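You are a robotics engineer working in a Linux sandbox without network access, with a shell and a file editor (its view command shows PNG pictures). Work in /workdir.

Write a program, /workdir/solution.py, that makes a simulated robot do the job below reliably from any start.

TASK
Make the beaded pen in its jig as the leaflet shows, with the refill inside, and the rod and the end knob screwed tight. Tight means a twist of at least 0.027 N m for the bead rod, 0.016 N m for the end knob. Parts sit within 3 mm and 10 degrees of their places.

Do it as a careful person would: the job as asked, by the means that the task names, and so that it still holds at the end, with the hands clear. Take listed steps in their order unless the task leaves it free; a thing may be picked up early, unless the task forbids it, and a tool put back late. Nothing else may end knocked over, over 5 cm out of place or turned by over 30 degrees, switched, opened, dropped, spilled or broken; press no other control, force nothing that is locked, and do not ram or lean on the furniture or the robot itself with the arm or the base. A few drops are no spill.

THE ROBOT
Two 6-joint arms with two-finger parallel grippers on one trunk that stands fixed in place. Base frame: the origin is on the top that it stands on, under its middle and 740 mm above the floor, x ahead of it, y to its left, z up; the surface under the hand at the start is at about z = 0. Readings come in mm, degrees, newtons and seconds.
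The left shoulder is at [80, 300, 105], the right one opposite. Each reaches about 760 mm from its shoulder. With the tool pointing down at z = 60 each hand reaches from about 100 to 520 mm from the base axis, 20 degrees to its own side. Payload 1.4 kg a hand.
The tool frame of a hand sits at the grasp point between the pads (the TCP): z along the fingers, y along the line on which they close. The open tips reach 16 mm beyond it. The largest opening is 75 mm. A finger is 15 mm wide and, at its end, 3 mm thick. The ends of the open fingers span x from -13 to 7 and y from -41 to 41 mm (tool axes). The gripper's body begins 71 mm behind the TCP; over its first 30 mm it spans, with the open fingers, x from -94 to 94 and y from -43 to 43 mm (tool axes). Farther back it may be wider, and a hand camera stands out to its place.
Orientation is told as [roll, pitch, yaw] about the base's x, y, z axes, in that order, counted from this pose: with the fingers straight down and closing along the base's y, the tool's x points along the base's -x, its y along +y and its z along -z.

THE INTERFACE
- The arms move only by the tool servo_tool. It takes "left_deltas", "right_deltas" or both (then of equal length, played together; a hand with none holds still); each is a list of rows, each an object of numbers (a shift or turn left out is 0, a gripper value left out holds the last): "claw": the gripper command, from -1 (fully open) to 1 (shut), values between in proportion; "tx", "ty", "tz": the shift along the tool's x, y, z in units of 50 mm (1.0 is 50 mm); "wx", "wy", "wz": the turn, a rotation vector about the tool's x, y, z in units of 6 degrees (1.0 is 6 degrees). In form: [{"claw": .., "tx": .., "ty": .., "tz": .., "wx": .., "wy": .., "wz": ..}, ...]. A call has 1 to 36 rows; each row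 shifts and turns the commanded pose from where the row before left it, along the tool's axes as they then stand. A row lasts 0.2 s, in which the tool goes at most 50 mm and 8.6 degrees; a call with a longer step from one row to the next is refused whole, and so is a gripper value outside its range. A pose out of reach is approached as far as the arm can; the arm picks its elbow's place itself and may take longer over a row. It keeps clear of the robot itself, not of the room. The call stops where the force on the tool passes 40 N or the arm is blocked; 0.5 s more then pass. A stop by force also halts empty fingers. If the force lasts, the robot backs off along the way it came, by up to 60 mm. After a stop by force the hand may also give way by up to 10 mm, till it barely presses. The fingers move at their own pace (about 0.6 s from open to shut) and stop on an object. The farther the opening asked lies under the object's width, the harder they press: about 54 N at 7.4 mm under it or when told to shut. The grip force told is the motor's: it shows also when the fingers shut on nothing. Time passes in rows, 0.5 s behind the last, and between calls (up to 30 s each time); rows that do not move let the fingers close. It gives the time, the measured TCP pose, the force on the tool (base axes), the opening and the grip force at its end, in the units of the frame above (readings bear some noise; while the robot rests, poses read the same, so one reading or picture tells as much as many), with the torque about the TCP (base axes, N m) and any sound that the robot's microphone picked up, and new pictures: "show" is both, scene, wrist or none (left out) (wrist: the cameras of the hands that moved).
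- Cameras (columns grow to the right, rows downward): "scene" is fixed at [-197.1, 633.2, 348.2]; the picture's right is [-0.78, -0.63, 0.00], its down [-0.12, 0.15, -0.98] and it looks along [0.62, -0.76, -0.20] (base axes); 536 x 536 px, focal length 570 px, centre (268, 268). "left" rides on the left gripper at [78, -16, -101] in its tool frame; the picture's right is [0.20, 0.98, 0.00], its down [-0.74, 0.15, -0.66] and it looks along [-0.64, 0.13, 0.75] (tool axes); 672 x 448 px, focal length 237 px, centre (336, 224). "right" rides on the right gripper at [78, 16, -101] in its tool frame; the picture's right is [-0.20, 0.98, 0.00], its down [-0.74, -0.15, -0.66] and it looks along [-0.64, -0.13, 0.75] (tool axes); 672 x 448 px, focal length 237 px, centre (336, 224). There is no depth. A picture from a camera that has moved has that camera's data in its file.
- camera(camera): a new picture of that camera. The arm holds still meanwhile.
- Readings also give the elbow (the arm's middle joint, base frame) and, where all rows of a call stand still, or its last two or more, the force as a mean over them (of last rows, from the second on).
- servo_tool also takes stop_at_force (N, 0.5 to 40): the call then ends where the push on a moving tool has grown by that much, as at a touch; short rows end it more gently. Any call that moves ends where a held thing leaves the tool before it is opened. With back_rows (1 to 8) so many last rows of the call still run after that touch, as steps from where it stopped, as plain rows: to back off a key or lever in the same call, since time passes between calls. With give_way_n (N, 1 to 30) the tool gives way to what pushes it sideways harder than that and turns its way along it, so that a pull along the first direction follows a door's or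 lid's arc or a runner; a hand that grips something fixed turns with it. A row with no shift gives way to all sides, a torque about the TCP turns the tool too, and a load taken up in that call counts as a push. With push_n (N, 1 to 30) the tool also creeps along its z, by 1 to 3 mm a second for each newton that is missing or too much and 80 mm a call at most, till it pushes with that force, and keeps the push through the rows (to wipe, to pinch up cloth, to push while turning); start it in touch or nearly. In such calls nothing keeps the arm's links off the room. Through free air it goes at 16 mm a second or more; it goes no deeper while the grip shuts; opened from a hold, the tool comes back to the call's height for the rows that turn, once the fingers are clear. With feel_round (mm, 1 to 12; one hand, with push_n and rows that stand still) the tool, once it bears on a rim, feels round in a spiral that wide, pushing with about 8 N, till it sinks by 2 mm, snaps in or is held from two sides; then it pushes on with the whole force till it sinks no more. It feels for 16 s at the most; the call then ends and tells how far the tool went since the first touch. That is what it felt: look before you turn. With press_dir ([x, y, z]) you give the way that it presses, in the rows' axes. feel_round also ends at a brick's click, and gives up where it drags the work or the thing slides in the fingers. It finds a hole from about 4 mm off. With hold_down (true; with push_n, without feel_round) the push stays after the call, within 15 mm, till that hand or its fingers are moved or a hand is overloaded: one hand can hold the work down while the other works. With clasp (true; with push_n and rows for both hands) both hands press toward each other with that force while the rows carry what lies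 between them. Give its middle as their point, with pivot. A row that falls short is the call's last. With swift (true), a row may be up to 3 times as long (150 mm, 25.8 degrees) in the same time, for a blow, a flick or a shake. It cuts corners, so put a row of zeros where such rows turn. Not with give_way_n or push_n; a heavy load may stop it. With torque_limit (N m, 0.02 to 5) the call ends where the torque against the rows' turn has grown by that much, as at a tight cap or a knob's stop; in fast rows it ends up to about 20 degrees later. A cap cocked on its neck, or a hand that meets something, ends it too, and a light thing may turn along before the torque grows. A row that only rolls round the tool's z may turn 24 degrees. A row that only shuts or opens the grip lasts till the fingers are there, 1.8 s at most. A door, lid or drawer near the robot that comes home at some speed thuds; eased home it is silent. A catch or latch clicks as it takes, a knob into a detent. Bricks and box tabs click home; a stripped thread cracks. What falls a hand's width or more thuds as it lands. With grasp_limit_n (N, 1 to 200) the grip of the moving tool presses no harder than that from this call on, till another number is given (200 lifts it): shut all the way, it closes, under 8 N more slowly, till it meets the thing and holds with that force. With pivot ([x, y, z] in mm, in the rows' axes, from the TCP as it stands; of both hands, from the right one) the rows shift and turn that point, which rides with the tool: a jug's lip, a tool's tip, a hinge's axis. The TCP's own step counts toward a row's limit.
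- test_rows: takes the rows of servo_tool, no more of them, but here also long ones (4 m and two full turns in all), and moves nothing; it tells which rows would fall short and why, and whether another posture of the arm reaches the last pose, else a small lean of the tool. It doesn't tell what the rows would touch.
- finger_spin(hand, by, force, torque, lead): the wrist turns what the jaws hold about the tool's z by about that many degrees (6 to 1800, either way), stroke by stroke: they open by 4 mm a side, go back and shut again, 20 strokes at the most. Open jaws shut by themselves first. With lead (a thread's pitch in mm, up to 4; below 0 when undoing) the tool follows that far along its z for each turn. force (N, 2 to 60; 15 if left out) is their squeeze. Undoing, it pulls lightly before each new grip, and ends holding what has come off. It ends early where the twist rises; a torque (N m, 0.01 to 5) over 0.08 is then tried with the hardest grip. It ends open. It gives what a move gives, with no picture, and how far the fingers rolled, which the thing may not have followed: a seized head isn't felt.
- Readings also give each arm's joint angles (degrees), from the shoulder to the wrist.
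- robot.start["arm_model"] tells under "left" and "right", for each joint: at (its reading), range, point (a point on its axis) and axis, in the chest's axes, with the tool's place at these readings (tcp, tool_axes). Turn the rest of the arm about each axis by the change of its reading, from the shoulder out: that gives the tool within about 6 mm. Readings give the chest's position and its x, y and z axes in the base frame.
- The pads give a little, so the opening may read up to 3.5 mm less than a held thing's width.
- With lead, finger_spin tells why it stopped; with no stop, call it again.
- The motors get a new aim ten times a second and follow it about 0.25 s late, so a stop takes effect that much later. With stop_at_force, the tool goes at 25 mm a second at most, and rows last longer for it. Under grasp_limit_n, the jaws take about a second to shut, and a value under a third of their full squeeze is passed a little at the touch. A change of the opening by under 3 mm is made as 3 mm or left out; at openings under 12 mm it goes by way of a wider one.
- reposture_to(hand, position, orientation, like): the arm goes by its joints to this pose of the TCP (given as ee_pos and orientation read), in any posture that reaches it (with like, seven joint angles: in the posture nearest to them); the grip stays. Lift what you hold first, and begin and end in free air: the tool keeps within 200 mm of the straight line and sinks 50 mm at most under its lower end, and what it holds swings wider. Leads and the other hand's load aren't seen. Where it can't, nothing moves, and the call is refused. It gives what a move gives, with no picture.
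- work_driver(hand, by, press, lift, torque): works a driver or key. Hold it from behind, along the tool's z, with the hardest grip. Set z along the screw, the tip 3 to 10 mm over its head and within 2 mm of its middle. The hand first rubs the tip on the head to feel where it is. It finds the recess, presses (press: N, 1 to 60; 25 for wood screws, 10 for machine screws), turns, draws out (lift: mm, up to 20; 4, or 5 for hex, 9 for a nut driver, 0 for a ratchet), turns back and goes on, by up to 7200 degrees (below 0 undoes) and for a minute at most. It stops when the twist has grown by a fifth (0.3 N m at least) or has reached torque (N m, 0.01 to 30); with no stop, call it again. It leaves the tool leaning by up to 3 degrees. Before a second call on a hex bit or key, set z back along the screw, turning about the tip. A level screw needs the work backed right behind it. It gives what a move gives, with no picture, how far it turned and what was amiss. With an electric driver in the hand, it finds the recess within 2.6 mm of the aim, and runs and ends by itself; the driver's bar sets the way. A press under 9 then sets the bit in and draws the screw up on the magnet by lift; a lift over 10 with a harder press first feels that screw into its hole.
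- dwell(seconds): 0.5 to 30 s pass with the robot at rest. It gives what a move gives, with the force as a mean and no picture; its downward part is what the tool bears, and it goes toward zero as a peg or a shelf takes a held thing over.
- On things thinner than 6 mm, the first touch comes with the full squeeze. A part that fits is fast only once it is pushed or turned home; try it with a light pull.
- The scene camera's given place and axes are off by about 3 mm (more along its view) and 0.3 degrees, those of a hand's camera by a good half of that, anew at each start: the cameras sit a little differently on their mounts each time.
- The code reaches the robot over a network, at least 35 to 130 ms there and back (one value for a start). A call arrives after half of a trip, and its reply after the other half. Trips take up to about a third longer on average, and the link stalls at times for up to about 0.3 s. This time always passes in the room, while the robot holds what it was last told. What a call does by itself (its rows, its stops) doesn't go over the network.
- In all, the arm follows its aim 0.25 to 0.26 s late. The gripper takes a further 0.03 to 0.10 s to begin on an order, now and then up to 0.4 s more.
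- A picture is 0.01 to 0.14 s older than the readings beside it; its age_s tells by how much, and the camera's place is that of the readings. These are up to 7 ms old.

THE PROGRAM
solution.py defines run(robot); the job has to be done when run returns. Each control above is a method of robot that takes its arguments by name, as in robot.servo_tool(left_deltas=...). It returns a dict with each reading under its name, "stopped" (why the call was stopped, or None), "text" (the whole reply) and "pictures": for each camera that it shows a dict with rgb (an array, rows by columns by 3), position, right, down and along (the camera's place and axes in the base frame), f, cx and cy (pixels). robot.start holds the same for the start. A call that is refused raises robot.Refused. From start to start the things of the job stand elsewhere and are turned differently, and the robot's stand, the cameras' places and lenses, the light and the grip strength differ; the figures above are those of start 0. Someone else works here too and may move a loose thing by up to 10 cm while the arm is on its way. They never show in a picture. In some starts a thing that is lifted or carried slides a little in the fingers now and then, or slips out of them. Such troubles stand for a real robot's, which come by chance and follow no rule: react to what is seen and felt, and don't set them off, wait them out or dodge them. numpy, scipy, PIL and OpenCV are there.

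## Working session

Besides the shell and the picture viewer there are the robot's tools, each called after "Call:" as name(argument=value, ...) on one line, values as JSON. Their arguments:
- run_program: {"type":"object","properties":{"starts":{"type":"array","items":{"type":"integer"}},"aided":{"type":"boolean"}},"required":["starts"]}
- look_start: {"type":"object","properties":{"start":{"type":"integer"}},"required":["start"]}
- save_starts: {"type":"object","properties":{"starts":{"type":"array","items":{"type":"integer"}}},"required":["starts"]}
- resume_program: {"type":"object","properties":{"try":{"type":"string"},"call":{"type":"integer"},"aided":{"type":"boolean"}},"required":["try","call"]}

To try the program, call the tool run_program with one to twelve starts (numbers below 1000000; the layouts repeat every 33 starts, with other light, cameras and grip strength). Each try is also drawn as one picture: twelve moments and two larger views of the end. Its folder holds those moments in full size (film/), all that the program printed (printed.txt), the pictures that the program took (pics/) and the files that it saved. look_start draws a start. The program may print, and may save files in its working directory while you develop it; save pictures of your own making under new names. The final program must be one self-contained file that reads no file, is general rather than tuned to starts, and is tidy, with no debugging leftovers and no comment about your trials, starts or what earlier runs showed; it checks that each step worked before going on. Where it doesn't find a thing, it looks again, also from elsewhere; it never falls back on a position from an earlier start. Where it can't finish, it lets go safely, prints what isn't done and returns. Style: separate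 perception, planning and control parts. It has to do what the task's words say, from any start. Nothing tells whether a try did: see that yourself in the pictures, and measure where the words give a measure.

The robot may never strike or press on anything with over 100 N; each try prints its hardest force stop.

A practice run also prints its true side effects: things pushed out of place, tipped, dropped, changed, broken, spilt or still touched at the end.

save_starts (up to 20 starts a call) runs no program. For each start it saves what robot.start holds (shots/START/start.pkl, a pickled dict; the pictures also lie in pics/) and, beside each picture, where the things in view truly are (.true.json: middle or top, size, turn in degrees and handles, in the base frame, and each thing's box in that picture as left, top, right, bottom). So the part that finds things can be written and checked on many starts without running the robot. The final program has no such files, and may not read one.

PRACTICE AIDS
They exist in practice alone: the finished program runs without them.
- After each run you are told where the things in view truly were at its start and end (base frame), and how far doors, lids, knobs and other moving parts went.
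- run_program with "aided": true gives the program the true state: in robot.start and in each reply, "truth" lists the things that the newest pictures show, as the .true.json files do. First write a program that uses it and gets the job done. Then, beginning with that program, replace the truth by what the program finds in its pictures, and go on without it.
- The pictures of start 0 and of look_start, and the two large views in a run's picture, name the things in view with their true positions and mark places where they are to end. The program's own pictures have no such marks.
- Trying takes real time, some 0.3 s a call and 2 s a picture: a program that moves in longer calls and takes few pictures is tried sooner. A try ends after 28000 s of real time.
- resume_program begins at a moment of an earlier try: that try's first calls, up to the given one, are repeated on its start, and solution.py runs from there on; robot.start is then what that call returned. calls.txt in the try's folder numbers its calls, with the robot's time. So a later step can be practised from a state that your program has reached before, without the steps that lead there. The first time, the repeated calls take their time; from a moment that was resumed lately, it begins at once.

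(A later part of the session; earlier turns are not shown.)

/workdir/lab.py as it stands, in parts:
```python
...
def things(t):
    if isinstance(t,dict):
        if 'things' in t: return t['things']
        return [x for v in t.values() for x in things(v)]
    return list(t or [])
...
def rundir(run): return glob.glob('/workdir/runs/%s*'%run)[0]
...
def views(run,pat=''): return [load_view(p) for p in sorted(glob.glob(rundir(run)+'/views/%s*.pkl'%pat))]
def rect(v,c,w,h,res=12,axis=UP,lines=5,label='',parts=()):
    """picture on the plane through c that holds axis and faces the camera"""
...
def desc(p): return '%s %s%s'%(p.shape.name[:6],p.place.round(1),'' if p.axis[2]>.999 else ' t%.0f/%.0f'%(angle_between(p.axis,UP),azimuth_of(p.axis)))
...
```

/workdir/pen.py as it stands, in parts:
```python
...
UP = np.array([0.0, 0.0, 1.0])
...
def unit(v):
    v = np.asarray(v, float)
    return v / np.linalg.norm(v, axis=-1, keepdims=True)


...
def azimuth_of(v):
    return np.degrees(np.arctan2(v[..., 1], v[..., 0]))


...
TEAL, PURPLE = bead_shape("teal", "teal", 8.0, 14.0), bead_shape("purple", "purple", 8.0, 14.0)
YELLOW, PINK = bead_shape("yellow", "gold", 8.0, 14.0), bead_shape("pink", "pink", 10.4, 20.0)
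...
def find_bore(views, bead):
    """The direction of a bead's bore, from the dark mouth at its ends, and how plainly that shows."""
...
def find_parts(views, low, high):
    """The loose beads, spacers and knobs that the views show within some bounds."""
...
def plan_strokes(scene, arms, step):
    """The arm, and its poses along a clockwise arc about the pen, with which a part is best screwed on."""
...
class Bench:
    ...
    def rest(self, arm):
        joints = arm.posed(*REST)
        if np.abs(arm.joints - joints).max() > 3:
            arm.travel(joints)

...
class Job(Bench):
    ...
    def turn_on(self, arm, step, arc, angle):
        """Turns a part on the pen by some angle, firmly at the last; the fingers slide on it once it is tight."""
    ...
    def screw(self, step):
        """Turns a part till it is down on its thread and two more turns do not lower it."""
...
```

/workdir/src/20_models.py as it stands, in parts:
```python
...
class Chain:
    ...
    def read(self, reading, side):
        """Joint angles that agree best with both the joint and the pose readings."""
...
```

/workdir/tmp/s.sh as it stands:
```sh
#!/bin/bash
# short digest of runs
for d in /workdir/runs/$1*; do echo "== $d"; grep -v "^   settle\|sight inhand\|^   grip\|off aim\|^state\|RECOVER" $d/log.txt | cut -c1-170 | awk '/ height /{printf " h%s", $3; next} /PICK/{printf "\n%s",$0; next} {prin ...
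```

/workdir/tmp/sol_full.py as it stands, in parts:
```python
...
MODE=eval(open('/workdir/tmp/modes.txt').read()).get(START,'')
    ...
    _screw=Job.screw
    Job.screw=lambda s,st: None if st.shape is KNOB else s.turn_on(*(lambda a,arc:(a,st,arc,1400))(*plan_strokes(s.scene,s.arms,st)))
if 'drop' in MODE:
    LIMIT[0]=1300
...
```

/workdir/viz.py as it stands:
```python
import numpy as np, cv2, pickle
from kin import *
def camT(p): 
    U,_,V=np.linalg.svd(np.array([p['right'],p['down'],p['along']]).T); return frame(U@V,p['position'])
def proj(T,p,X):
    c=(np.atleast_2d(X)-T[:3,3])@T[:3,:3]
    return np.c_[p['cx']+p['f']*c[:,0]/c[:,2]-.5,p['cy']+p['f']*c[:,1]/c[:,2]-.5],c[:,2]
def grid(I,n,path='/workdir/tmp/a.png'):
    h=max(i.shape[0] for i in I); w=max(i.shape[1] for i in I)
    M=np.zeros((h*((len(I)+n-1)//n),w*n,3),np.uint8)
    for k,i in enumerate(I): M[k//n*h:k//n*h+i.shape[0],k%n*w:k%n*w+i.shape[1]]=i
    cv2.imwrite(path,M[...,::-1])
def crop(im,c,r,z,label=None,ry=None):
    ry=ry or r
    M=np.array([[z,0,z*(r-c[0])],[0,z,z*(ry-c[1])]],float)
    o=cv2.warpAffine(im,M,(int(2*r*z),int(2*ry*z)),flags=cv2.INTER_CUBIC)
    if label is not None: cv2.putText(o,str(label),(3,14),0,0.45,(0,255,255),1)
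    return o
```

```bash
cd /workdir; bash tmp/s.sh 034_start7 | head -20; bash tmp/s.sh 034_start17 | head -50;  for s in 20 9 15; do echo "== $s"; grep -h "Trying\|survey\|SEARCH\|RELAY\|PUT_DOWN\|stopped" runs/034_start$s/log.txt | cut -c1-150 | head -12; done
```

```text
== /workdir/runs/034_start7

screws left [8, 7, 9, 8, 8, 6, 5] mounts 6 [0.2  0.18 0.32]
screws right [5, 1, 4, 6, 6, 1, 3] mounts 7 [0.1  0.1  0.07]
survey [] extra []
[32] PICK refill [  0. 155.   8.] left 9.2 lean 25 open 15 h-0.17
[61] PICK bead r [  0. 200.   8.] left 9.4 lean 25 open 15 h2.44
   [91] left hand out of reach, approached as far as the arm can: row 13 (row 13: the arm would meet the other arm; short by 8.0 mm and 5.0 degrees)
Trying again, as the left arm was stopped on its way. h2.55
   [94] left hand out of reach, approached as far as the arm can: row 1 (row 1: the arm would meet the other arm; short by 7.0 mm and 4.0 degrees)
Trying again, as the left arm was stopped on its way. h2.47
   [97] left hand out of reach, approached as far as the arm can: row 1 (row 1: the arm would meet the other arm; short by 7.0 mm and 4.0 degrees)
Trying again, as the left arm was stopped on its way. h2.43
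   [100] left hand out of reach, approached as far as the arm can: row 1 (row 1: the arm would meet the other arm; short by 7.0 mm and 4.0 degrees)
Trying again, as the left arm was stopped on its way. h2.43
   [103] left hand out of reach, approached as far as the arm can: row 1 (row 1: the arm would meet the other arm; short by 7.0 mm and 4.0 degrees)
Trying again, as the left arm was stopped on its way. h2.42
   [106] left hand out of reach, approached as far as the arm can: row 1 (row 1: the arm would meet the other arm; short by 6.0 mm and 4.0 degrees)
Trying again, as the left arm was stopped on its way. h2.49
   [109] left hand out of reach, approached as far as the arm can: row 1 (row 1: the arm would meet the other arm; short by 7.0 mm and 4.0 degrees)
== /workdir/runs/034_start17

screws left [7, 5, 7, 7, 8, 4, 3] mounts 6 [0.08 0.11 0.1 ]
screws right [8, 4, 5, 7, 7, 3, 4] mounts 6 [0.1  0.06 0.06]
survey [] extra []
[32] PICK refill [  0. 155.   8.] left 8.9 lean 25 open 15
DROP at [ 7.17 35.25 85.89]
Trying again, as FORCED.
[44] SEARCH
   [55] note ['refill [-6.  44.7  1.8] t90/143']
[55] EXAMINE
   [63] note ['refill [-6.4 44.6  1.4] t91/142']
[63] PICK refill [-6.4 44.6  1.4] t91/142 left 3.6 lean 25 open 15
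Trying again, as the refill is not where it was.
[66] SEARCH
   [78] note ['refill [-33.4  59.3   0.6] t89/141']
[78] EXAMINE
   [85] note ['refill [-33.5  59.7   1.7] t90/142']
[85] PICK refill [-33.5  59.7   1.7] t90/142 left 5.9 lean 40 open 15
Trying again, as the refill did not go on. hNone hNone hNone
Trying again, as the refill does not show on the pen. hNone hNone hNone
[153] SEARCH
   [164] note ['refill [  9.2 -14.7   8.9] t89/-164']
[164] EXAMINE
   [172] note ['refill [  8.9 -14.6   9.2] t89/-164']
[172] PICK refill [  8.9 -14.6   9.2] t89/-164 right 2.5 lean 45 open 11 h-0.57
[198] PICK bead r [  0. 200.   8.] left 9.3 lean 25 open 15
DROP at [ 10.19 171.67  56.37]
Trying again, as FORCED.
[213] SEARCH
   [223] note ['bead r [  9.8 171.    7.8]']
[223] PICK bead r [  9.8 171.    7.8] left 9.1 lean 25 open 15 h2.18
   [260] right hand out of reach, approached as far as the arm can: row 19 (row 19: the arm would meet the other arm; short by 5.0 mm and 1.0 degrees)
Trying again, as the right arm was stopped on its way. h2.15
   [265] right hand out of reach, approached as far as the arm can: row 14 (row 14: the arm would meet the other arm; short by 10.0 mm and 1.0 degrees)
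   [267] right hand out of reach, approached as far as the arm can: row 2 (row 2: the arm would meet the other arm; short by 5.0 mm and 0.0 degrees)
Trying again, as the right arm was stopped on its way. h2.41
   [270] right hand out of reach, approached as far as the arm can: row 1 (row 1: the arm would meet the other arm; short by 27.0 mm and 2.0 degrees)
   [272] right hand out of reach, approached as far as the arm can: row 1 (row 1: the arm would meet the other arm; short by 3.0 mm and 0.0 degrees)
Trying again, as the right arm was stopped on its way. h2.36
   [275] right hand out of reach, approached as far as the arm can: row 1 (row 1: the arm would meet the other arm; short by 27.0 mm and 2.0 degrees)
   [277] right hand out of reach, approached as far as the arm can: row 2 (row 2: the arm would meet the other arm; short by 5.0 mm and 0.0 degrees)
Trying again, as the right arm was stopped on its way. h2.31
   [280] right hand out of reach, approached as far as the arm can: row 1 (row 1: the arm would meet the other arm; short by 27.0 mm and 2.0 degrees)
   [282] right hand out of reach, approached as far as the arm can: row 2 (row 2: the arm would meet the other arm; short by 5.0 mm and 0.0 degrees)
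Trying again, as the right arm was stopped on its way. h2.38
   [285] right hand out of reach, approached as far as the arm can: row 1 (row 1: the arm would meet the other arm; short by 26.0 mm and 2.0 degrees)
   [287] right hand out of reach, approached as far as the arm can: row 2 (row 2: the arm would meet the other arm; short by 5.0 mm and 0.0 degrees)
Trying again, as the right arm was stopped on its way. h2.36
   [290] right hand out of reach, approached as far as the arm can: row 1 (row 1: the arm would meet the other arm; short by 27.0 mm and 2.0 degrees)
== 20
survey [] extra []
Trying again, as the fingers did not shut on the purple bead.
[429] SEARCH
== 9
survey [] extra []
== 15
survey [] extra []
Trying again, as the spacer bead cannot go on the pen as it is held.
[383] PUT_DOWN
Trying again, as the spacer bead is not where it was.
[390] SEARCH
```

```bash
cd /workdir && python3 - <<'E'
s=open('tmp/sol_full.py').read()
a=s.index("    Job.screw=lambda"); b=s.index("if 'drop' in MODE")
s=s[:a]+'''    def screw(s,st):
        if st.shape is KNOB: return
        arm,arc=plan_strokes(s.scene,s.arms,st); s.rest(arm.other); s.turn_on(arm,st,arc,1400)
    Job.screw=screw
'''+s[b:]
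open('tmp/sol_full.py','w').write(s)
E
cp tmp/sol_full.py solution.py; echo "{7:'drop quick',10:'drop quick',14:'drop quick',18:'drop quick',21:'shove quick',27:'odd quick'}" > tmp/modes.txt; grep -n -B3 -A12 "refill did not go on" runs/034_start17/log.txt | cut -c1-170; grep -n -B6 -A12 "cannot go on" runs/034_start15/log.txt | cut -c1-170
```

```text
28-   settle x4 [ 0.23 -0.23 -0.46]
29-   [116] sight inhand [-0.52  0.36 -0.43] 0.6deg foot [ 0.19 -0.63 81.95] off [0.15 0.64] pen tilt 1.3 
30-   [119] sight inhand [ 0.45 -0.33 -2.28] 1.3deg foot [ 0.16  0.1  79.45] off [-0.12  1.72] pen tilt 1.8 
31:Trying again, as the refill did not go on.
32-[120] RECOVER
33-   [125] sight inhand [0.06 0.93 1.2 ] 1.2deg foot [ 1.92 -0.49 93.75] off [1.12 1.23] pen tilt 1.6 
34-   settle x4 [-0.39  0.22  0.29]
35-   [132] sight inhand [-1.05 -0.57 -1.43] 1.7deg foot [ 0.88 -1.08 81.68] off [0.17 0.32] pen tilt 1.6 
36-   [135] sight inhand [-0.39  0.15 -0.61] 0.8deg foot [ 0.32 -0.68 75.53] off [0.15 0.78] pen tilt 1.7 
37-   [136] left off aim [ 0.34 -1.46 -1.    1.42 -4.58  0.34] rows 9 F [1.6, 0.3, 4.4]
38-   [140] height None
39-   [143] height None
40-   [146] height None
41-Trying again, as the refill does not show on the pen.
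42-[146] RECOVER
43-   [148] height None
85-[368] PICK spacer [  -9.2 -257.4   14.1] t50/-160 right 4.0 lean 4 open 24
86-   [379] right off aim [ 0.09 -0.06  0.06  1.66  0.13  0.2 ] rows 3 F [-0.7, -0.2, 1.6]
87-   [380] right off aim [ 0.16  0.11 -0.11  2.11  0.13  0.32] rows 3 F [-2.6, -0.8, 1.3]
88-   settle x6 [ 1.78  0.38 -0.21]
89-   [381] right off aim [ 0.1   0.08 -0.06  1.7   0.2  -0.16] rows 2 F [0.2, -0.7, 1.5]
90-   grip 10.6 11N [ 1.41 -0.01 11.04]
91:Trying again, as the spacer bead cannot go on the pen as it is held.
92-[383] RECOVER
93-[383] PUT_DOWN
94-[388] PICK spacer [-160.   -80.     2.5] right 9.4 lean 25 open 24
95-Trying again, as the spacer bead is not where it was.
96-[390] RECOVER
97-[390] SEARCH
98-   [400] note ['spacer [-155.5  -72.5    2.9]']
99-[400] PICK spacer [-155.5  -72.5    2.9] right 9.3 lean 25 open 24
100-   settle x3 [ 0.31 -0.67 -0.6 ]
101-   grip 10.2 25N [ 4.16  0.3  14.51]
102-   [414] left off aim [-0.12 -0.96  1.67 -0.77  0.19 -0.  ] rows 9 F [-1.6, 0.8, -1.8]
103-   [416] sight inhand [ 0.23  0.04 -0.27] 1.3deg foot [ -2.28  -0.34 188.74] off [-3.32 -1.34] pen tilt 0.5 
```

Call:
run_program(starts=[7,10,14,18,21,27], aided=true)

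```text
start 7: the program ran to its end; ended at 834 s after 479 calls; force stops 0; side effects: pen pink on the floor; picture: runs/035_start7/film.png
truly, at the start (base frame, mm): ink refill middle [339.0, 305.0, 39.0], turned -90.0 degrees; teal bead middle [267.0, 119.0, 7.0], turned -124.0 degrees; spacer bead middle [309.0, -12.0, 11.0], turned -88.0 degrees; pink bead middle [442.0, 164.0, 10.0], turned 41.0 degrees; spacer bead middle [307.0, -95.0, 11.0], turned -98.0 degrees; yellow bead middle [247.0, 20.0, 7.0], turned 67.0 degrees; spacer bead middle [294.0, -48.0, 11.0], turned -103.0 degrees; purple bead middle [431.0, 306.0, 7.0], turned 103.0 degrees; bead rod middle [340.0, 350.0, 58.0], turned -90.0 degrees; end knob middle [242.0, 381.0, 7.0], turned 147.0 degrees; pen barrel middle [340.0, 150.0, 44.0], turned -90.0 degrees; white bead middle [385.0, -105.0, 24.0], turned -90.0 degrees; orange bead middle [340.0, -60.0, 24.0], turned -90.0 degrees; leaflet middle [611.0, 28.0, 133.0], turned -81.0 degrees
truly, at the end (base frame, mm): teal bead middle [339.0, 149.0, 97.0], turned 102.0 degrees; spacer bead middle [372.0, 161.0, 14.0], turned -49.0 degrees; yellow bead middle [247.0, 20.0, 7.0], turned 67.0 degrees; spacer bead middle [294.0, -48.0, 11.0], turned -103.0 degrees; purple bead middle [431.0, 306.0, 7.0], turned 103.0 degrees; bead rod middle [338.0, 148.0, 124.0], turned -129.0 degrees; end knob middle [242.0, 381.0, 7.0], turned 147.0 degrees; pen barrel middle [340.0, 150.0, 44.0], turned -90.0 degrees; white bead middle [385.0, -105.0, 24.0], turned -90.0 degrees; orange bead middle [340.0, -60.0, 24.0], turned -90.0 degrees
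Stopped, as the pink bead is nowhere to be seen.
Not done: pink bead, spacer bead, yellow bead, spacer bead, purple bead, end knob.

start 10: the program ran to its end; ended at 882 s after 572 calls; force stops 0; side effects: none; picture: runs/035_start10/film.png
truly, at the start (base frame, mm): ink refill middle [339.0, 155.0, 39.0], turned -90.0 degrees; teal bead middle [235.0, -247.0, 7.0], turned -171.0 degrees; spacer bead middle [321.0, -180.0, 11.0], turned -90.0 degrees; pink bead middle [389.0, 121.0, 10.0], turned -110.0 degrees; spacer bead middle [299.0, -243.0, 11.0], turned -102.0 degrees; yellow bead middle [422.0, -158.0, 7.0], turned 54.0 degrees; spacer bead middle [353.0, -170.0, 11.0], turned -78.0 degrees; purple bead middle [443.0, -67.0, 7.0], turned -76.0 degrees; bead rod middle [340.0, 200.0, 58.0], turned -90.0 degrees; end knob middle [310.0, -24.0, 15.0], turned -131.0 degrees; white bead middle [385.0, -255.0, 24.0], turned -90.0 degrees; orange bead middle [340.0, -210.0, 24.0], turned -90.0 degrees; pen barrel middle [340.0, 0.0, 44.0], turned -90.0 degrees; leaflet middle [592.0, -17.0, 133.0], turned -89.0 degrees
truly, at the end (base frame, mm): teal bead middle [340.0, 1.0, 97.0], turned -145.0 degrees; spacer bead middle [341.0, 3.0, 131.0], turned -49.0 degrees; pink bead middle [340.0, 2.0, 119.0], turned 114.0 degrees; spacer bead middle [340.0, 1.0, 107.0], turned -129.0 degrees; yellow bead middle [480.0, 59.0, 7.0], turned -57.0 degrees; spacer bead middle [361.0, -144.0, 11.0], turned -63.0 degrees; purple bead middle [443.0, -67.0, 7.0], turned -76.0 degrees; bead rod middle [340.0, 2.0, 124.0], turned -117.0 degrees; end knob middle [310.0, -24.0, 15.0], turned -131.0 degrees; orange bead middle [340.0, -210.0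, 24.0], turned -90.0 degrees; white bead middle [385.0, -255.0, 24.0], turned -90.0 degrees; pen barrel middle [340.0, 0.0, 44.0], turned -90.0 degrees
Stopped, as no hand can get at the yellow bead where it lies.
Not done: yellow bead, spacer bead, purple bead, end knob.

start 14: the program ran to its end; ended at 739 s after 518 calls; force stops 0; side effects: none; picture: runs/035_start14/film.png
truly, at the start (base frame, mm): ink refill middle [339.0, 155.0, 39.0], turned -90.0 degrees; teal bead middle [396.0, -290.0, 7.0], turned 140.0 degrees; spacer bead middle [295.0, -165.0, 20.0], turned -90.0 degrees; pink bead middle [285.0, 26.0, 10.0], turned -9.0 degrees; spacer bead middle [311.0, -247.0, 11.0], turned -108.0 degrees; yellow bead middle [277.0, 131.0, 7.0], turned -126.0 degrees; spacer bead middle [375.0, -212.0, 14.0], turned -88.0 degrees; purple bead middle [251.0, -272.0, 7.0], turned -137.0 degrees; bead rod middle [340.0, 200.0, 58.0], turned -90.0 degrees; end knob middle [448.0, 190.0, 7.0], turned -50.0 degrees; white bead middle [385.0, -255.0, 24.0], turned -90.0 degrees; orange bead middle [340.0, -210.0, 24.0], turned -90.0 degrees; pen barrel middle [340.0, 0.0, 44.0], turned -90.0 degrees; leaflet middle [620.0, 28.0, 133.0], turned -105.0 degrees
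truly, at the end (base frame, mm): teal bead middle [340.0, 1.0, 97.0], turned -175.0 degrees; spacer bead middle [310.0, -13.0, 14.0], turned -88.0 degrees; pink bead middle [285.0, 26.0, 10.0], turned -9.0 degrees; spacer bead middle [365.0, -145.0, 14.0], turned -124.0 degrees; yellow bead middle [277.0, 131.0, 7.0], turned -126.0 degrees; spacer bead middle [181.0, -34.0, 3.0], turned -63.0 degrees; purple bead middle [251.0, -272.0, 7.0], turned -137.0 degrees; bead rod middle [339.0, 2.0, 124.0], turned -111.0 degrees; end knob middle [338.0, 3.0, 178.0], turned -75.0 degrees; orange bead middle [340.0, -210.0, 24.0], turned -90.0 degrees; white bead middle [385.0, -255.0, 24.0], turned -90.0 degrees; pen barrel middle [340.0, 0.0, 44.0], turned -90.0 degrees
Stopped, as the spacer bead does not go on.
Not done: spacer bead, pink bead, spacer bead, yellow bead, spacer bead, purple bead, end knob.

start 18: the program ran to its end; ended at 1310 s after 824 calls; force stops 0; side effects: none; picture: runs/035_start18/film.png
truly, at the start (base frame, mm): ink refill middle [339.0, 155.0, 39.0], turned -90.0 degrees; teal bead middle [205.0, 56.0, 7.0], turned -84.0 degrees; spacer bead middle [313.0, -169.0, 11.0], turned -76.0 degrees; pink bead middle [433.0, -96.0, 10.0], turned -146.0 degrees; spacer bead middle [319.0, -246.0, 11.0], turned -87.0 degrees; yellow bead middle [308.0, -75.0, 7.0], turned -172.0 degrees; spacer bead middle [305.0, -203.0, 11.0], turned -95.0 degrees; purple bead middle [270.0, 3.0, 7.0], turned 45.0 degrees; bead rod middle [340.0, 200.0, 58.0], turned -90.0 degrees; end knob middle [419.0, 58.0, 7.0], turned -63.0 degrees; white bead middle [385.0, -255.0, 24.0], turned -90.0 degrees; orange bead middle [340.0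, -210.0, 24.0], turned -90.0 degrees; pen barrel middle [340.0, 0.0, 44.0], turned -90.0 degrees; leaflet middle [620.0, 25.0, 133.0], turned -103.0 degrees
truly, at the end (base frame, mm): teal bead middle [340.0, 0.0, 97.0], turned 160.0 degrees; spacer bead middle [340.0, 0.0, 151.0], turned 69.0 degrees; pink bead middle [340.0, 0.0, 119.0], turned -123.0 degrees; spacer bead middle [340.0, 0.0, 131.0], turned -110.0 degrees; yellow bead middle [340.0, 0.0, 141.0], turned -76.0 degrees; spacer bead middle [340.0, 0.0, 107.0], turned -82.0 degrees; purple bead middle [340.0, 0.0, 160.0], turned 138.0 degrees; bead rod middle [340.0, 0.0, 124.0], turned -115.0 degrees; end knob middle [340.0, 0.0, 178.0], turned -68.0 degrees; orange bead middle [340.0, -210.0, 24.0], turned -90.0 degrees; white bead middle [385.0, -255.0, 24.0], turned -90.0 degrees; pen barrel middle [340.0, 0.0, 44.0], turned -87.0 degrees
The pen is complete.

start 21: the program ran to its end; ended at 1062 s after 597 calls; force stops 0; side effects: none; picture: runs/035_start21/film.png
truly, at the start (base frame, mm): ink refill middle [339.0, 155.0, 39.0], turned -90.0 degrees; teal bead middle [328.0, -347.0, 7.0], turned -147.0 degrees; spacer bead middle [325.0, -170.0, 11.0], turned -96.0 degrees; pink bead middle [312.0, -113.0, 10.0], turned 45.0 degrees; spacer bead middle [375.0, -182.0, 11.0], turned -79.0 degrees; yellow bead middle [441.0, 165.0, 7.0], turned -150.0 degrees; spacer bead middle [353.0, -251.0, 11.0], turned -71.0 degrees; purple bead middle [264.0, 40.0, 7.0], turned 97.0 degrees; bead rod middle [340.0, 200.0, 58.0], turned -90.0 degrees; end knob middle [345.0, -30.0, 15.0], turned -98.0 degrees; white bead middle [385.0, -255.0, 24.0], turned -90.0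 degrees; orange bead middle [340.0, -210.0, 24.0], turned -90.0 degrees; pen barrel middle [340.0, 0.0, 44.0], turned -90.0 degrees; leaflet middle [617.0, -42.0, 133.0], turned -85.0 degrees
truly, at the end (base frame, mm): teal bead middle [339.0, 0.0, 97.0], turned -70.0 degrees; spacer bead middle [339.0, 0.0, 151.0], turned -128.0 degrees; pink bead middle [339.0, 0.0, 119.0], turned 69.0 degrees; spacer bead middle [340.0, 0.0, 107.0], turned -63.0 degrees; yellow bead middle [339.0, 0.0, 141.0], turned 172.0 degrees; spacer bead middle [340.0, 0.0, 131.0], turned -37.0 degrees; purple bead middle [339.0, 0.0, 160.0], turned 108.0 degrees; bead rod middle [340.0, 0.0, 124.0], turned -120.0 degrees; end knob middle [339.0, 0.0, 178.0], turned 157.0 degrees; orange bead middle [340.0, -210.0, 24.0], turned -90.0 degrees; white bead middle [385.0, -255.0, 24.0], turned -90.0 degrees; pen barrel middle [340.0, 0.0, 44.0], turned -90.0 degrees
The pen is complete.

start 27: the program ran to its end; ended at 638 s after 450 calls; force stops 0; side effects: none; picture: runs/035_start27/film.png
truly, at the start (base frame, mm): ink refill middle [339.0, 155.0, 39.0], turned -90.0 degrees; teal bead middle [427.0, -131.0, 7.0], turned 156.0 degrees; spacer bead middle [302.0, -175.0, 11.0], turned -91.0 degrees; pink bead middle [361.0, -335.0, 10.0], turned -171.0 degrees; spacer bead middle [310.0, -258.0, 11.0], turned -92.0 degrees; yellow bead middle [316.0, -78.0, 7.0], turned -91.0 degrees; spacer bead middle [340.0, -243.0, 11.0], turned -71.0 degrees; purple bead middle [266.0, 161.0, 7.0], turned -60.0 degrees; bead rod middle [340.0, 200.0, 58.0], turned -90.0 degrees; end knob middle [319.0, 245.0, 15.0], turned 134.0 degrees; white bead middle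 [385.0, -255.0, 24.0], turned -90.0 degrees; orange bead middle [340.0, -210.0, 24.0], turned -90.0 degrees; leaflet middle [640.0, 77.0, 133.0], turned -102.0 degrees
truly, at the end (base frame, mm): teal bead middle [340.0, 1.0, 97.0], turned 170.0 degrees; spacer bead middle [340.0, 0.0, 151.0], turned -156.0 degrees; pink bead middle [340.0, 0.0, 119.0], turned -132.0 degrees; spacer bead middle [340.0, 1.0, 107.0], turned -29.0 degrees; yellow bead middle [340.0, 0.0, 141.0], turned -134.0 degrees; spacer bead middle [340.0, 1.0, 131.0], turned -109.0 degrees; purple bead middle [340.0, 0.0, 160.0], turned -130.0 degrees; bead rod middle [340.0, 0.0, 124.0], turned -90.0 degrees; end knob middle [340.0, 0.0, 178.0], turned 69.0 degrees; orange bead middle [340.0, -210.0, 24.0], turned -90.0 degrees; white bead middle [385.0, -255.0, 24.0], turned -90.0 degrees; pen barrel middle [340.0, 0.0, 44.0], turned -90.0 degrees
The pen is complete.
```

```bash
cd /workdir; for s in 7 10 14; do bash tmp/s.sh 035_start$s | grep -v "^screws\|^survey\|FORCED" | tail -n +5 | cut -c1-150; done
```

```text
[152] PICK teal b [-72.7 -31.1   7.3] left 9.6 lean 25 open 28
DROP at [-43.89 -73.56 210.28]
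   [166] heard: thud
[167] SEARCH
   [177] note ['teal b [ -43.5 -121.8    7.7] t76/179', 'yellow [ -93.  -129.9    7.6]', 'spacer [ -45.2 -198.2   10.5]', 'spacer [ -31.3 -162.1   11.
[177] EXAMINE
   [186] note ['teal b [ -43.4 -121.7    7.7] t50/-2']
[186] PICK teal b [ -43.4 -121.7    7.7] t50/-2 left 5.2 lean 10 open 21
Trying again, as the teal bead did not go on.
Trying again, as the teal bead did not go on.
Trying again, as the teal bead did not go on.
[248] PUT_DOWN
[254] EXAMINE
   [261] note ['teal b [-157.8 -127.3    7.5] t81/117']
[261] PICK teal b [-157.8 -127.3    7.5] t81/117 left 8.0 lean 35 open 28
Trying again, as the teal bead did not go on. h-0.54
[307] PICK spacer [ -32.7 -245.6   10.7] right 7.0 lean 35 open 24
DROP at [ 17.61 -38.16 250.15]
   [325] heard: thud
[326] PICK spacer [ -31.3 -162.1   11. ] left 6.9 lean 15 open 24 h0.92
[358] EXAMINE
   [365] note ['pink b [102.   14.4  10. ] t76/126']
[365] PICK pink b [102.   14.4  10. ] t76/126 left 6.4 lean 30 open 33
DROP at [-14.21  -3.57 245.77]
   [379] heard: thud
   [380] heard: thud hNone hNone hNone
[387] SEARCH
   [397] note ['spacer [32.5 10.7 14. ] t91/-135']
   [423] note ['purple [ 91.2 155.9   7.6]', 'yellow [ -92.8 -129.7    7.8]', 'other  [   0.2 -210.    24.5]', 'end kn [-97.5 230.8   6.5]', 'other  [
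   [430] note ['other  [   0.2 -210.    24.7]', 'spacer [ -45.5 -197.9   10.8]']
   [438] note ['other  [   0.  -210.2   24. ]', 'yellow [ -93.1 -129.8    7.6]']
   [444] note []
   [450] note ['end kn [-97.9 230.8   6.7]']
   [457] note ['other  [   3.  -195.4   14.6]', 'other  [  45.1 -255.1   24.5]', 'other  [   0.6 -209.1   23.4]']
   [466] note ['other  [   0.1 -210.2   24.3]', 'spacer [33.7 15.7 10.5]', 'spacer [ -45.8 -198.2   10.5]']
   [472] note ['purple [ 91.3 155.9   7.4]', 'spacer [32.2 10.5 13.8] t89/-140']
   [478] note []
Stopped, as the pink bead is nowhere to be seen.
Not done: pink bead, spacer bead, yellow bead, spacer bead, purple bead, end knob.
real 915 s
[151] PICK teal b [-104.9 -247.1    7.5] right 10.2 lean 25 open 28
DROP at [  2.21 -40.42 186.49]
   [164] heard: thud
[165] SEARCH
   [173] note ['purple [104.1 -66.5   6.8]', 'teal b [  91.6 -122.     7.7] t63/-7', 'end kn [-29.6 -24.4  14.4]', 'yellow [  81.9 -158.     7.9]']
[173] EXAMINE
   [179] note ['teal b [  91.4 -122.     7.7] t77/-121']
[179] PICK teal b [  91.4 -122.     7.7] t77/-121 right 6.1 lean 30 open 28 h-0.17
[213] PICK spacer [ -18.6 -180.4   11. ] right 9.5 lean 25 open 24
DROP at [   4.03 -144.68   94.92]
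   [226] heard: thud
[227] PICK spacer [ -41.1 -242.8   10.9] right 7.9 lean 25 open 24 h0.2
[258] PICK pink b [ 49.5 120.6  10.4] left 8.7 lean 25 open 33
DROP at [ 25.6   22.83 218.61]
   [273] heard: thud
[274] SEARCH
   [284] note ['purple [103.1 -67.1   7.4]', 'end kn [-29.6 -24.6  14.5]', 'pink b [96.8 -7.6  9.8] t82/49']
[284] EXAMINE
   [291] note ['pink b [96.7 -7.6  9.6] t75/18']
[291] PICK pink b [96.7 -7.6  9.6] t75/18 right 4.0 lean 40 open 33
Trying again, as the pink bead did not go on.
Trying again, as the pink bead did not go on.
Trying again, as the pink bead did not go on.
[376] PUT_DOWN
[383] EXAMINE
   [389] note ['pink b [-155.5  -49.4   10. ] t83/107']
[389] PICK pink b [-155.5  -49.4   10. ] t83/107 right 7.0 lean 15 open 33 h0.08
[415] PICK spacer [  12.9 -170.3   11. ] right 7.5 lean 20 open 24
DROP at [  20.12 -145.08   77.31]
[433] SEARCH
   [441] note ['purple [103.2 -67.    7.5]', 'other  [  -0.  -210.    24.5]', 'end kn [-29.8 -24.6  14.8]', 'spacer [  21.4 -143.7   10.9]', 'spacer [
[441] PICK spacer [   5.2 -139.1   10.8] right 7.4 lean 45 open 20 h-0.19
[468] PICK yellow [  81.8 -158.     7.6] right 6.9 lean 25 open 21
DROP at [ 72.29 -73.22 148.92]
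   [481] heard: thud
[482] SEARCH
   [490] note ['purple [102.9 -66.6   6.9]', 'spacer [  21.4 -143.6   10.9]', 'end kn [-30.  -23.6  13.3]']
   [516] note ['purple [103.1 -67.    7.6]', 'other  [  -0.1 -210.    24.7]', 'other  [  44.9 -254.9   24.7]', 'end kn [-29.7 -24.4  14.4]', 'spacer [
   [522] note ['other  [   0.6 -210.1   24.1]']
   [528] note ['other  [   0.4 -210.1   24.3]', 'spacer [  22.4 -143.6   10.4]', 'end kn [-29.7 -24.4  14.6]', 'other  [  12.6 -214.1   16.3]']
   [536] note ['end kn [-29.7 -24.8  14.4]']
   [543] note []
   [550] note ['other  [   0.2 -209.6   24.1]', 'other  [  44.9 -255.    24.8]']
   [556] note ['end kn [-29.8 -24.   14.3]', 'purple [103.1 -67.    7.3]', 'spacer [  21.4 -143.6   11. ]', 'other  [   0.1 -209.8   24.7]']
   [564] note ['yellow [140.3  58.8   7.7] t91/-159', 'end kn [-29.5 -24.2  14.8]']
[564] EXAMINE
   [571] note ['yellow [140.   58.7   7.9] t82/24']
[571] RELAY
Stopped, as no hand can get at the yellow bead where it lies.
Not done: yellow bead, spacer bead, purple bead, end knob.
real 981 s
[148] PICK teal b [  55.9 -290.     7.9] right 6.1 lean 20 open 28
DROP at [ 34.86 -64.15 216.11]
   [161] heard: thud
[162] SEARCH
   [172] note ['teal b [ 59.6 -13.8   7.5]', 'pink b [-55.2  25.7   9.3]', 'spacer [ -44.9 -165.1   19.9]']
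[172] PICK teal b [ 59.6 -13.8   7.5] left 5.9 lean 35 open 24 h-0.45
[207] PICK spacer [ -28.7 -247.6   10.9] right 9.8 lean 25 open 24
DROP at [  13.74 -172.9   129.4 ]
   [224] heard: thud
[225] PICK spacer [109.3 189.7   4. ] left 8.3 lean 25 open 24
Trying again, as the spacer bead did not go on.
Trying again, as the spacer bead did not go on.
Trying again, as the spacer bead did not go on.
[295] PUT_DOWN
   [297] stopped in row 9 (left hand): the held thing left the tool
Trying again, as the left arm was stopped on its way.
[298] PICK spacer [ -44.9 -165.1   19.9] right 7.5 lean 25 open 24
Trying again, as the spacer bead does not come into line with the pen.
Trying again, as the spacer bead does not come into line with the pen.
Trying again, as the spacer bead does not come into line with the pen.
[481] PUT_DOWN
   [483] heard: thud | stopped in row 18 (right hand): the held thing left the tool
Trying again, as the right arm was stopped on its way.
[486] EXAMINE
   [492] note ['spacer [  35.6 -212.3   14.3] t48/-174']
[492] PICK spacer [  35.6 -212.3   14.3] t48/-174 right 5.2 lean 7 open 24
Trying again, as the top of the pen does not show.
Stopped, as the spacer bead does not go on.
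[511] PUT_DOWN
Not done: spacer bead, pink bead, spacer bead, yellow bead, spacer bead, purple bead, end knob.
real 1103 s
```

```bash
cd /workdir && grep -h "^survey" runs/035*/log.txt; for s in 18 21 27; do bash tmp/s.sh 035_start$s | grep -v "^screws\|^survey\|FORCED\|heard: thud$\|EXAMINE$\|SEARCH$" | tail -n +5 | cut -c1-130; done
```

```text
survey [] extra []
survey ['OFF end knob [108. 190.   7.] t0 as spacer [109.3 189.7   4. ]'] extra []
survey [] extra []
survey [] extra []
survey [] extra []
survey [] extra []
[146] PICK teal b [-134.5   55.7    7.4] left 9.5 lean 25 open 28
DROP at [-86.4   12.41 131.99]
   [171] note ['teal b [-100.7  -93.6    6.7] t80/82', 'purple [-70.    3.    7.6]', 'yellow [-32.3 -74.5   7.9] t80/-102']
   [178] note ['teal b [-101.6  -92.     7.5] t69/-5']
[178] PICK teal b [-101.6  -92.     7.5] t69/-5 right 7.7 lean 20 open 28
Trying again, as the teal bead did not go on.
Trying again, as the teal bead did not go on.
Trying again, as the teal bead did not go on.
[235] PUT_DOWN
   [247] note ['teal b [-158.7  -40.7    7.6] t74/151']
[247] PICK teal b [-158.7  -40.7    7.6] t74/151 left 6.5 lean 40 open 28 h-0.62
[276] PICK spacer [ -21.3 -246.3   10.9] right 9.7 lean 25 open 24
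   [298] note []
Trying again, as the fingers did not shut on the spacer bead.
[298] PICK spacer [ -26.3 -168.9   10.6] right 9.3 lean 25 open 24
DROP at [ 10.23 -54.43 198.13]
[316] PICK spacer [ -34.8 -202.9   10.9] right 8.0 lean 25 open 24 h0.57
[346] PICK pink b [ 93.  -96.   10.5] right 8.2 lean 25 open 33
DROP at [ 81.52 -58.46 108.06]
   [371] note ['yellow [-32.4 -74.6   7.6] t86/-99', 'end kn [85.4 58.6  6.6]', 'pink b [ 81.7 -58.5  10.1]']
[371] PICK pink b [ 81.7 -58.5  10.1] right 8.1 lean 25 open 33 h-0.09
   [434] note ['yellow [-32.4 -74.4   8.3] t82/-100', 'purple [-69.6   2.8   7.6]', 'other  [   0.1 -210.1   24.6]', 'other  [  44
[434] PICK spacer [-14.1  69.6   3.1] left 8.3 lean 30 open 24
DROP at [ 26.14 105.34  80.03]
[450] PICK spacer [  35.9 -224.7   11. ] right 8.2 lean 25 open 20 h-0.11
   [487] note ['yellow [-32.2 -74.5   8. ] t84/-101']
[487] PICK yellow [-32.2 -74.5   8. ] t84/-101 right 7.0 lean 35 open 28
DROP at [  7.68 -34.44 236.6 ]
   [508] note ['end kn [79.2 57.7  6.8]', 'yellow [26.9 13.6 15.8] t73/-135', 'purple [-69.7   3.    7.2]']
   [517] note ['yellow [26.7 13.9 16. ] t78/-130']
[517] PICK yellow [26.7 13.9 16. ] t78/-130 left 1.9 lean 29 open 21 h-0.06
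   [572] note ['purple [-69.6   2.8   7.5]', 'other  [   0.1 -210.1   24.6]', 'other  [  44.8 -255.1   25. ]', 'spacer [ 27.8 133.
[572] PICK spacer [ 27.8 133.4  11. ] left 5.6 lean 25 open 24
DROP at [ 29.77  53.75 167.57]
   [598] note ['purple [-70.7   2.    6.5]', 'spacer [20.7 62.2  3. ]', 'end kn [79.1 57.8  6.5]']
[598] PICK spacer [20.7 62.2  3. ] left 7.4 lean 35 open 24 h-0.21
[630] PICK purple [-70.7   2.    6.5] left 8.2 lean 30 open 28
DROP at [-57.27   4.08 156.01]
   [659] note []
   [684] note ['purple [ 92.4 136.3   7.6]', 'other  [   0.  -209.9   24.8]', 'other  [  44.7 -254.9   25.1]', 'end kn [79.6 57.4 
[684] PICK purple [ 92.4 136.3   7.6] left 8.3 lean 25 open 28 h-0.42
[726] PICK end kn [79.6 57.4  6.6] left 8.0 lean 25 open 24
DROP at [ 65.37  35.98 151.83]
   [753] note ['end kn [83.7 10.7  6.5] t83/111']
   [761] note ['end kn [83.7 10.8  6.4] t82/111']
[761] PICK end kn [83.7 10.8  6.4] t82/111 right 2.8 lean 20 open 24
Trying again, as a place is out of the right arm's reach.
[777] PUT_DOWN
   [789] note ['end kn [-162.   -42.4    6.4] t87/64']
[789] PICK end kn [-162.   -42.4    6.4] t87/64 right 6.9 lean 10 open 24 h2.73
The pen is complete.
real 1507 s
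[146] SHOVE teal b [ -12.  -347.1    7.3] right [  8.54 -31.88   0.  ] lean 4
   [159] note ['teal b [  -4.3 -363.     7.9]']
[159] PICK teal b [  -4.3 -363.     7.9] right 9.5 lean 25 open 28 h-0.6
[190] SHOVE spacer [  35.4 -182.4   11.1] right [-31.88  -8.54   0.  ] lean 6
   [204] note ['spacer [ -14.5 -169.6   10.7]', 'other  [   0.1 -209.9   24.6]', 'spacer [  11.6 -189.1   10.6]']
[204] PICK spacer [  11.6 -189.1   10.6] right 8.7 lean 20 open 24 h0.37
[245] SHOVE pink b [ -28.  -113.1   10.4] right [23.33 23.33  0.  ] lean 8
   [261] note ['pink b [-24.1 -96.9  10.1]']
[261] PICK pink b [-24.1 -96.9  10.1] right 9.2 lean 25 open 33 h-0.28
[296] SHOVE spacer [  13.  -251.3   10.9] right [ 8.54 31.88  0.  ] lean 43
   [310] note ['spacer [  16.6 -235.9   10.7]', 'other  [   0.2 -210.    24.4]', 'other  [  45.1 -255.1   24.6]']
[310] PICK spacer [  16.6 -235.9   10.7] right 9.3 lean 25 open 20 h-0.05
[337] SHOVE yellow [101.2 165.1   7.9] left [-23.33  23.33   0.  ] lean 10
   [351] note ['yellow [ 84.2 182.9   7.6]']
[351] PICK yellow [ 84.2 182.9   7.6] left 8.6 lean 25 open 28 h-0.33
[385] SHOVE spacer [ -14.5 -169.6   10.7] left [ -8.54 -31.88   0.  ] lean 41
   [400] note ['other  [   0.1 -210.    24.5]', 'spacer [ -10.3 -186.5   10.8]']
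[400] PICK spacer [ -10.3 -186.5   10.8] right 8.7 lean 20 open 24 h-0.31
[431] SHOVE purple [-75.7  39.9   7.5] left [-33.   0.   0.] lean 12
   [448] note ['purple [-96.9  39.4   7.1]']
[448] PICK purple [-96.9  39.4   7.1] left 9.2 lean 25 open 28 h-0.63
   [489] note ['end kn [  5.1 -29.8  14.4]']
[489] RELAY
[489] SHOVE end kn [  5.1 -29.8  14.4] right [33.  0.  0.] lean 40
   [503] note ['end kn [ 17.  -22.6  14.5]']
[503] RELAY
[503] SHOVE end kn [ 17.  -22.6  14.5] right [31.88  8.54  0.  ] lean 46
   [519] note ['end kn [ 33.7 -13.1  14.5]']
[519] RELAY
[519] SHOVE end kn [ 33.7 -13.1  14.5] right [31.88  8.54  0.  ] lean 35
   [534] note ['end kn [ 82.4 -10.8   6.3] t86/169']
[534] PICK end kn [ 82.4 -10.8   6.3] t86/169 left 0.1 lean 42 open 17
   [548] right hand out of reach, approached as far as the arm can: row 13 (row 13: the arm would meet the other arm; short by 9.0
Trying again, as a place is out of the left arm's reach.
[550] PUT_DOWN
   [563] note ['end kn [-159.1   38.6    6. ] t84/109']
[563] PICK end kn [-159.1   38.6    6. ] t84/109 right 5.7 lean 10 open 24 h2.9
The pen is complete.
real 1231 s
[165] PICK teal b [  87.4 -131.1    7.6] right 8.3 lean 25 open 28 h-0.39
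[201] PICK spacer [ -29.5 -258.2   10.5] right 5.2 lean 46 open 24 h0.16
[234] PICK pink b [  21.5 -335.3    9.9] right 7.3 lean 27 open 29 h-0.11
[273] PICK spacer [   0.8 -243.3   10.5] right 3.4 lean 43 open 20 h-0.1
   [317] note ['yellow [-23.8 -77.9   8.2] t59/133']
[317] PICK yellow [-23.8 -77.9   8.2] t59/133 right 7.2 lean 27 open 24 h-0.12
[349] PICK spacer [ -37.5 -174.9   10.8] right 3.0 lean 47 open 20 h-0.16
[380] PICK purple [-73.7 160.8   7.3] left 8.0 lean 26 open 24 h-0.59
[417] PICK end kn [-20.7 244.3  14.6] left 8.3 lean 42 open 24 h3.19
The pen is complete.
real 801 s
```

```bash
cd /workdir && cat > tmp/b1.py <<'E'
import sys; sys.path.insert(0,'/workdir')
from lab import *
from viz import grid,crop
I=[]
for run,n,sh,ns in (('035_start7',186,TEAL,[189,193]),('035_start10',291,PINK,[293,297]),('035_start18',178,TEAL,[181,185])):
    vs,shape,low,high,T,O=pickle.load(open(rundir(run)+'/spot_%d.pkl'%n,'rb'))
    c=np.r_[(low+high)/2,7]; p=[p for p in find_parts(vs,low,high) if p.shape is sh][0]
    print(run,desc(p),find_bore(vs,p),[(t['yaw'],t['tilt']) for t in things(T) if t['name']==sh.name])
    more=[v for v in views(run) if n<v.n<n+14][:3]
    for v in vs+more:
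        r=unit(v.eye-p.place); ax=unit(UP-r*r[2])
        im=rect(v,p.place,13,13,res=9,axis=ax,lines=0,label='%d az%.0f d%.0f'%(v.n,azimuth_of(r),np.linalg.norm(v.eye-p.place)))
        I.append(im)
grid(I,6)
E
python3 tmp/b1.py
```

```text
035_start7 teal b [ -43.4 -121.7    7.7] t50/-2 (array([ 0.76, -0.02,  0.65]), np.float64(0.08042875003610724)) [(73.0, 100)]
035_start10 pink b [96.7 -7.6  9.6] t75/18 (array([0.92, 0.29, 0.26]), np.float64(0.06697107594020477)) [(139.0, 101)]
035_start18 teal b [-101.6  -92.     7.5] t69/-5 (array([ 0.93, -0.09,  0.35]), np.float64(0.13000353350068217)) [(15.0, 100)]
```

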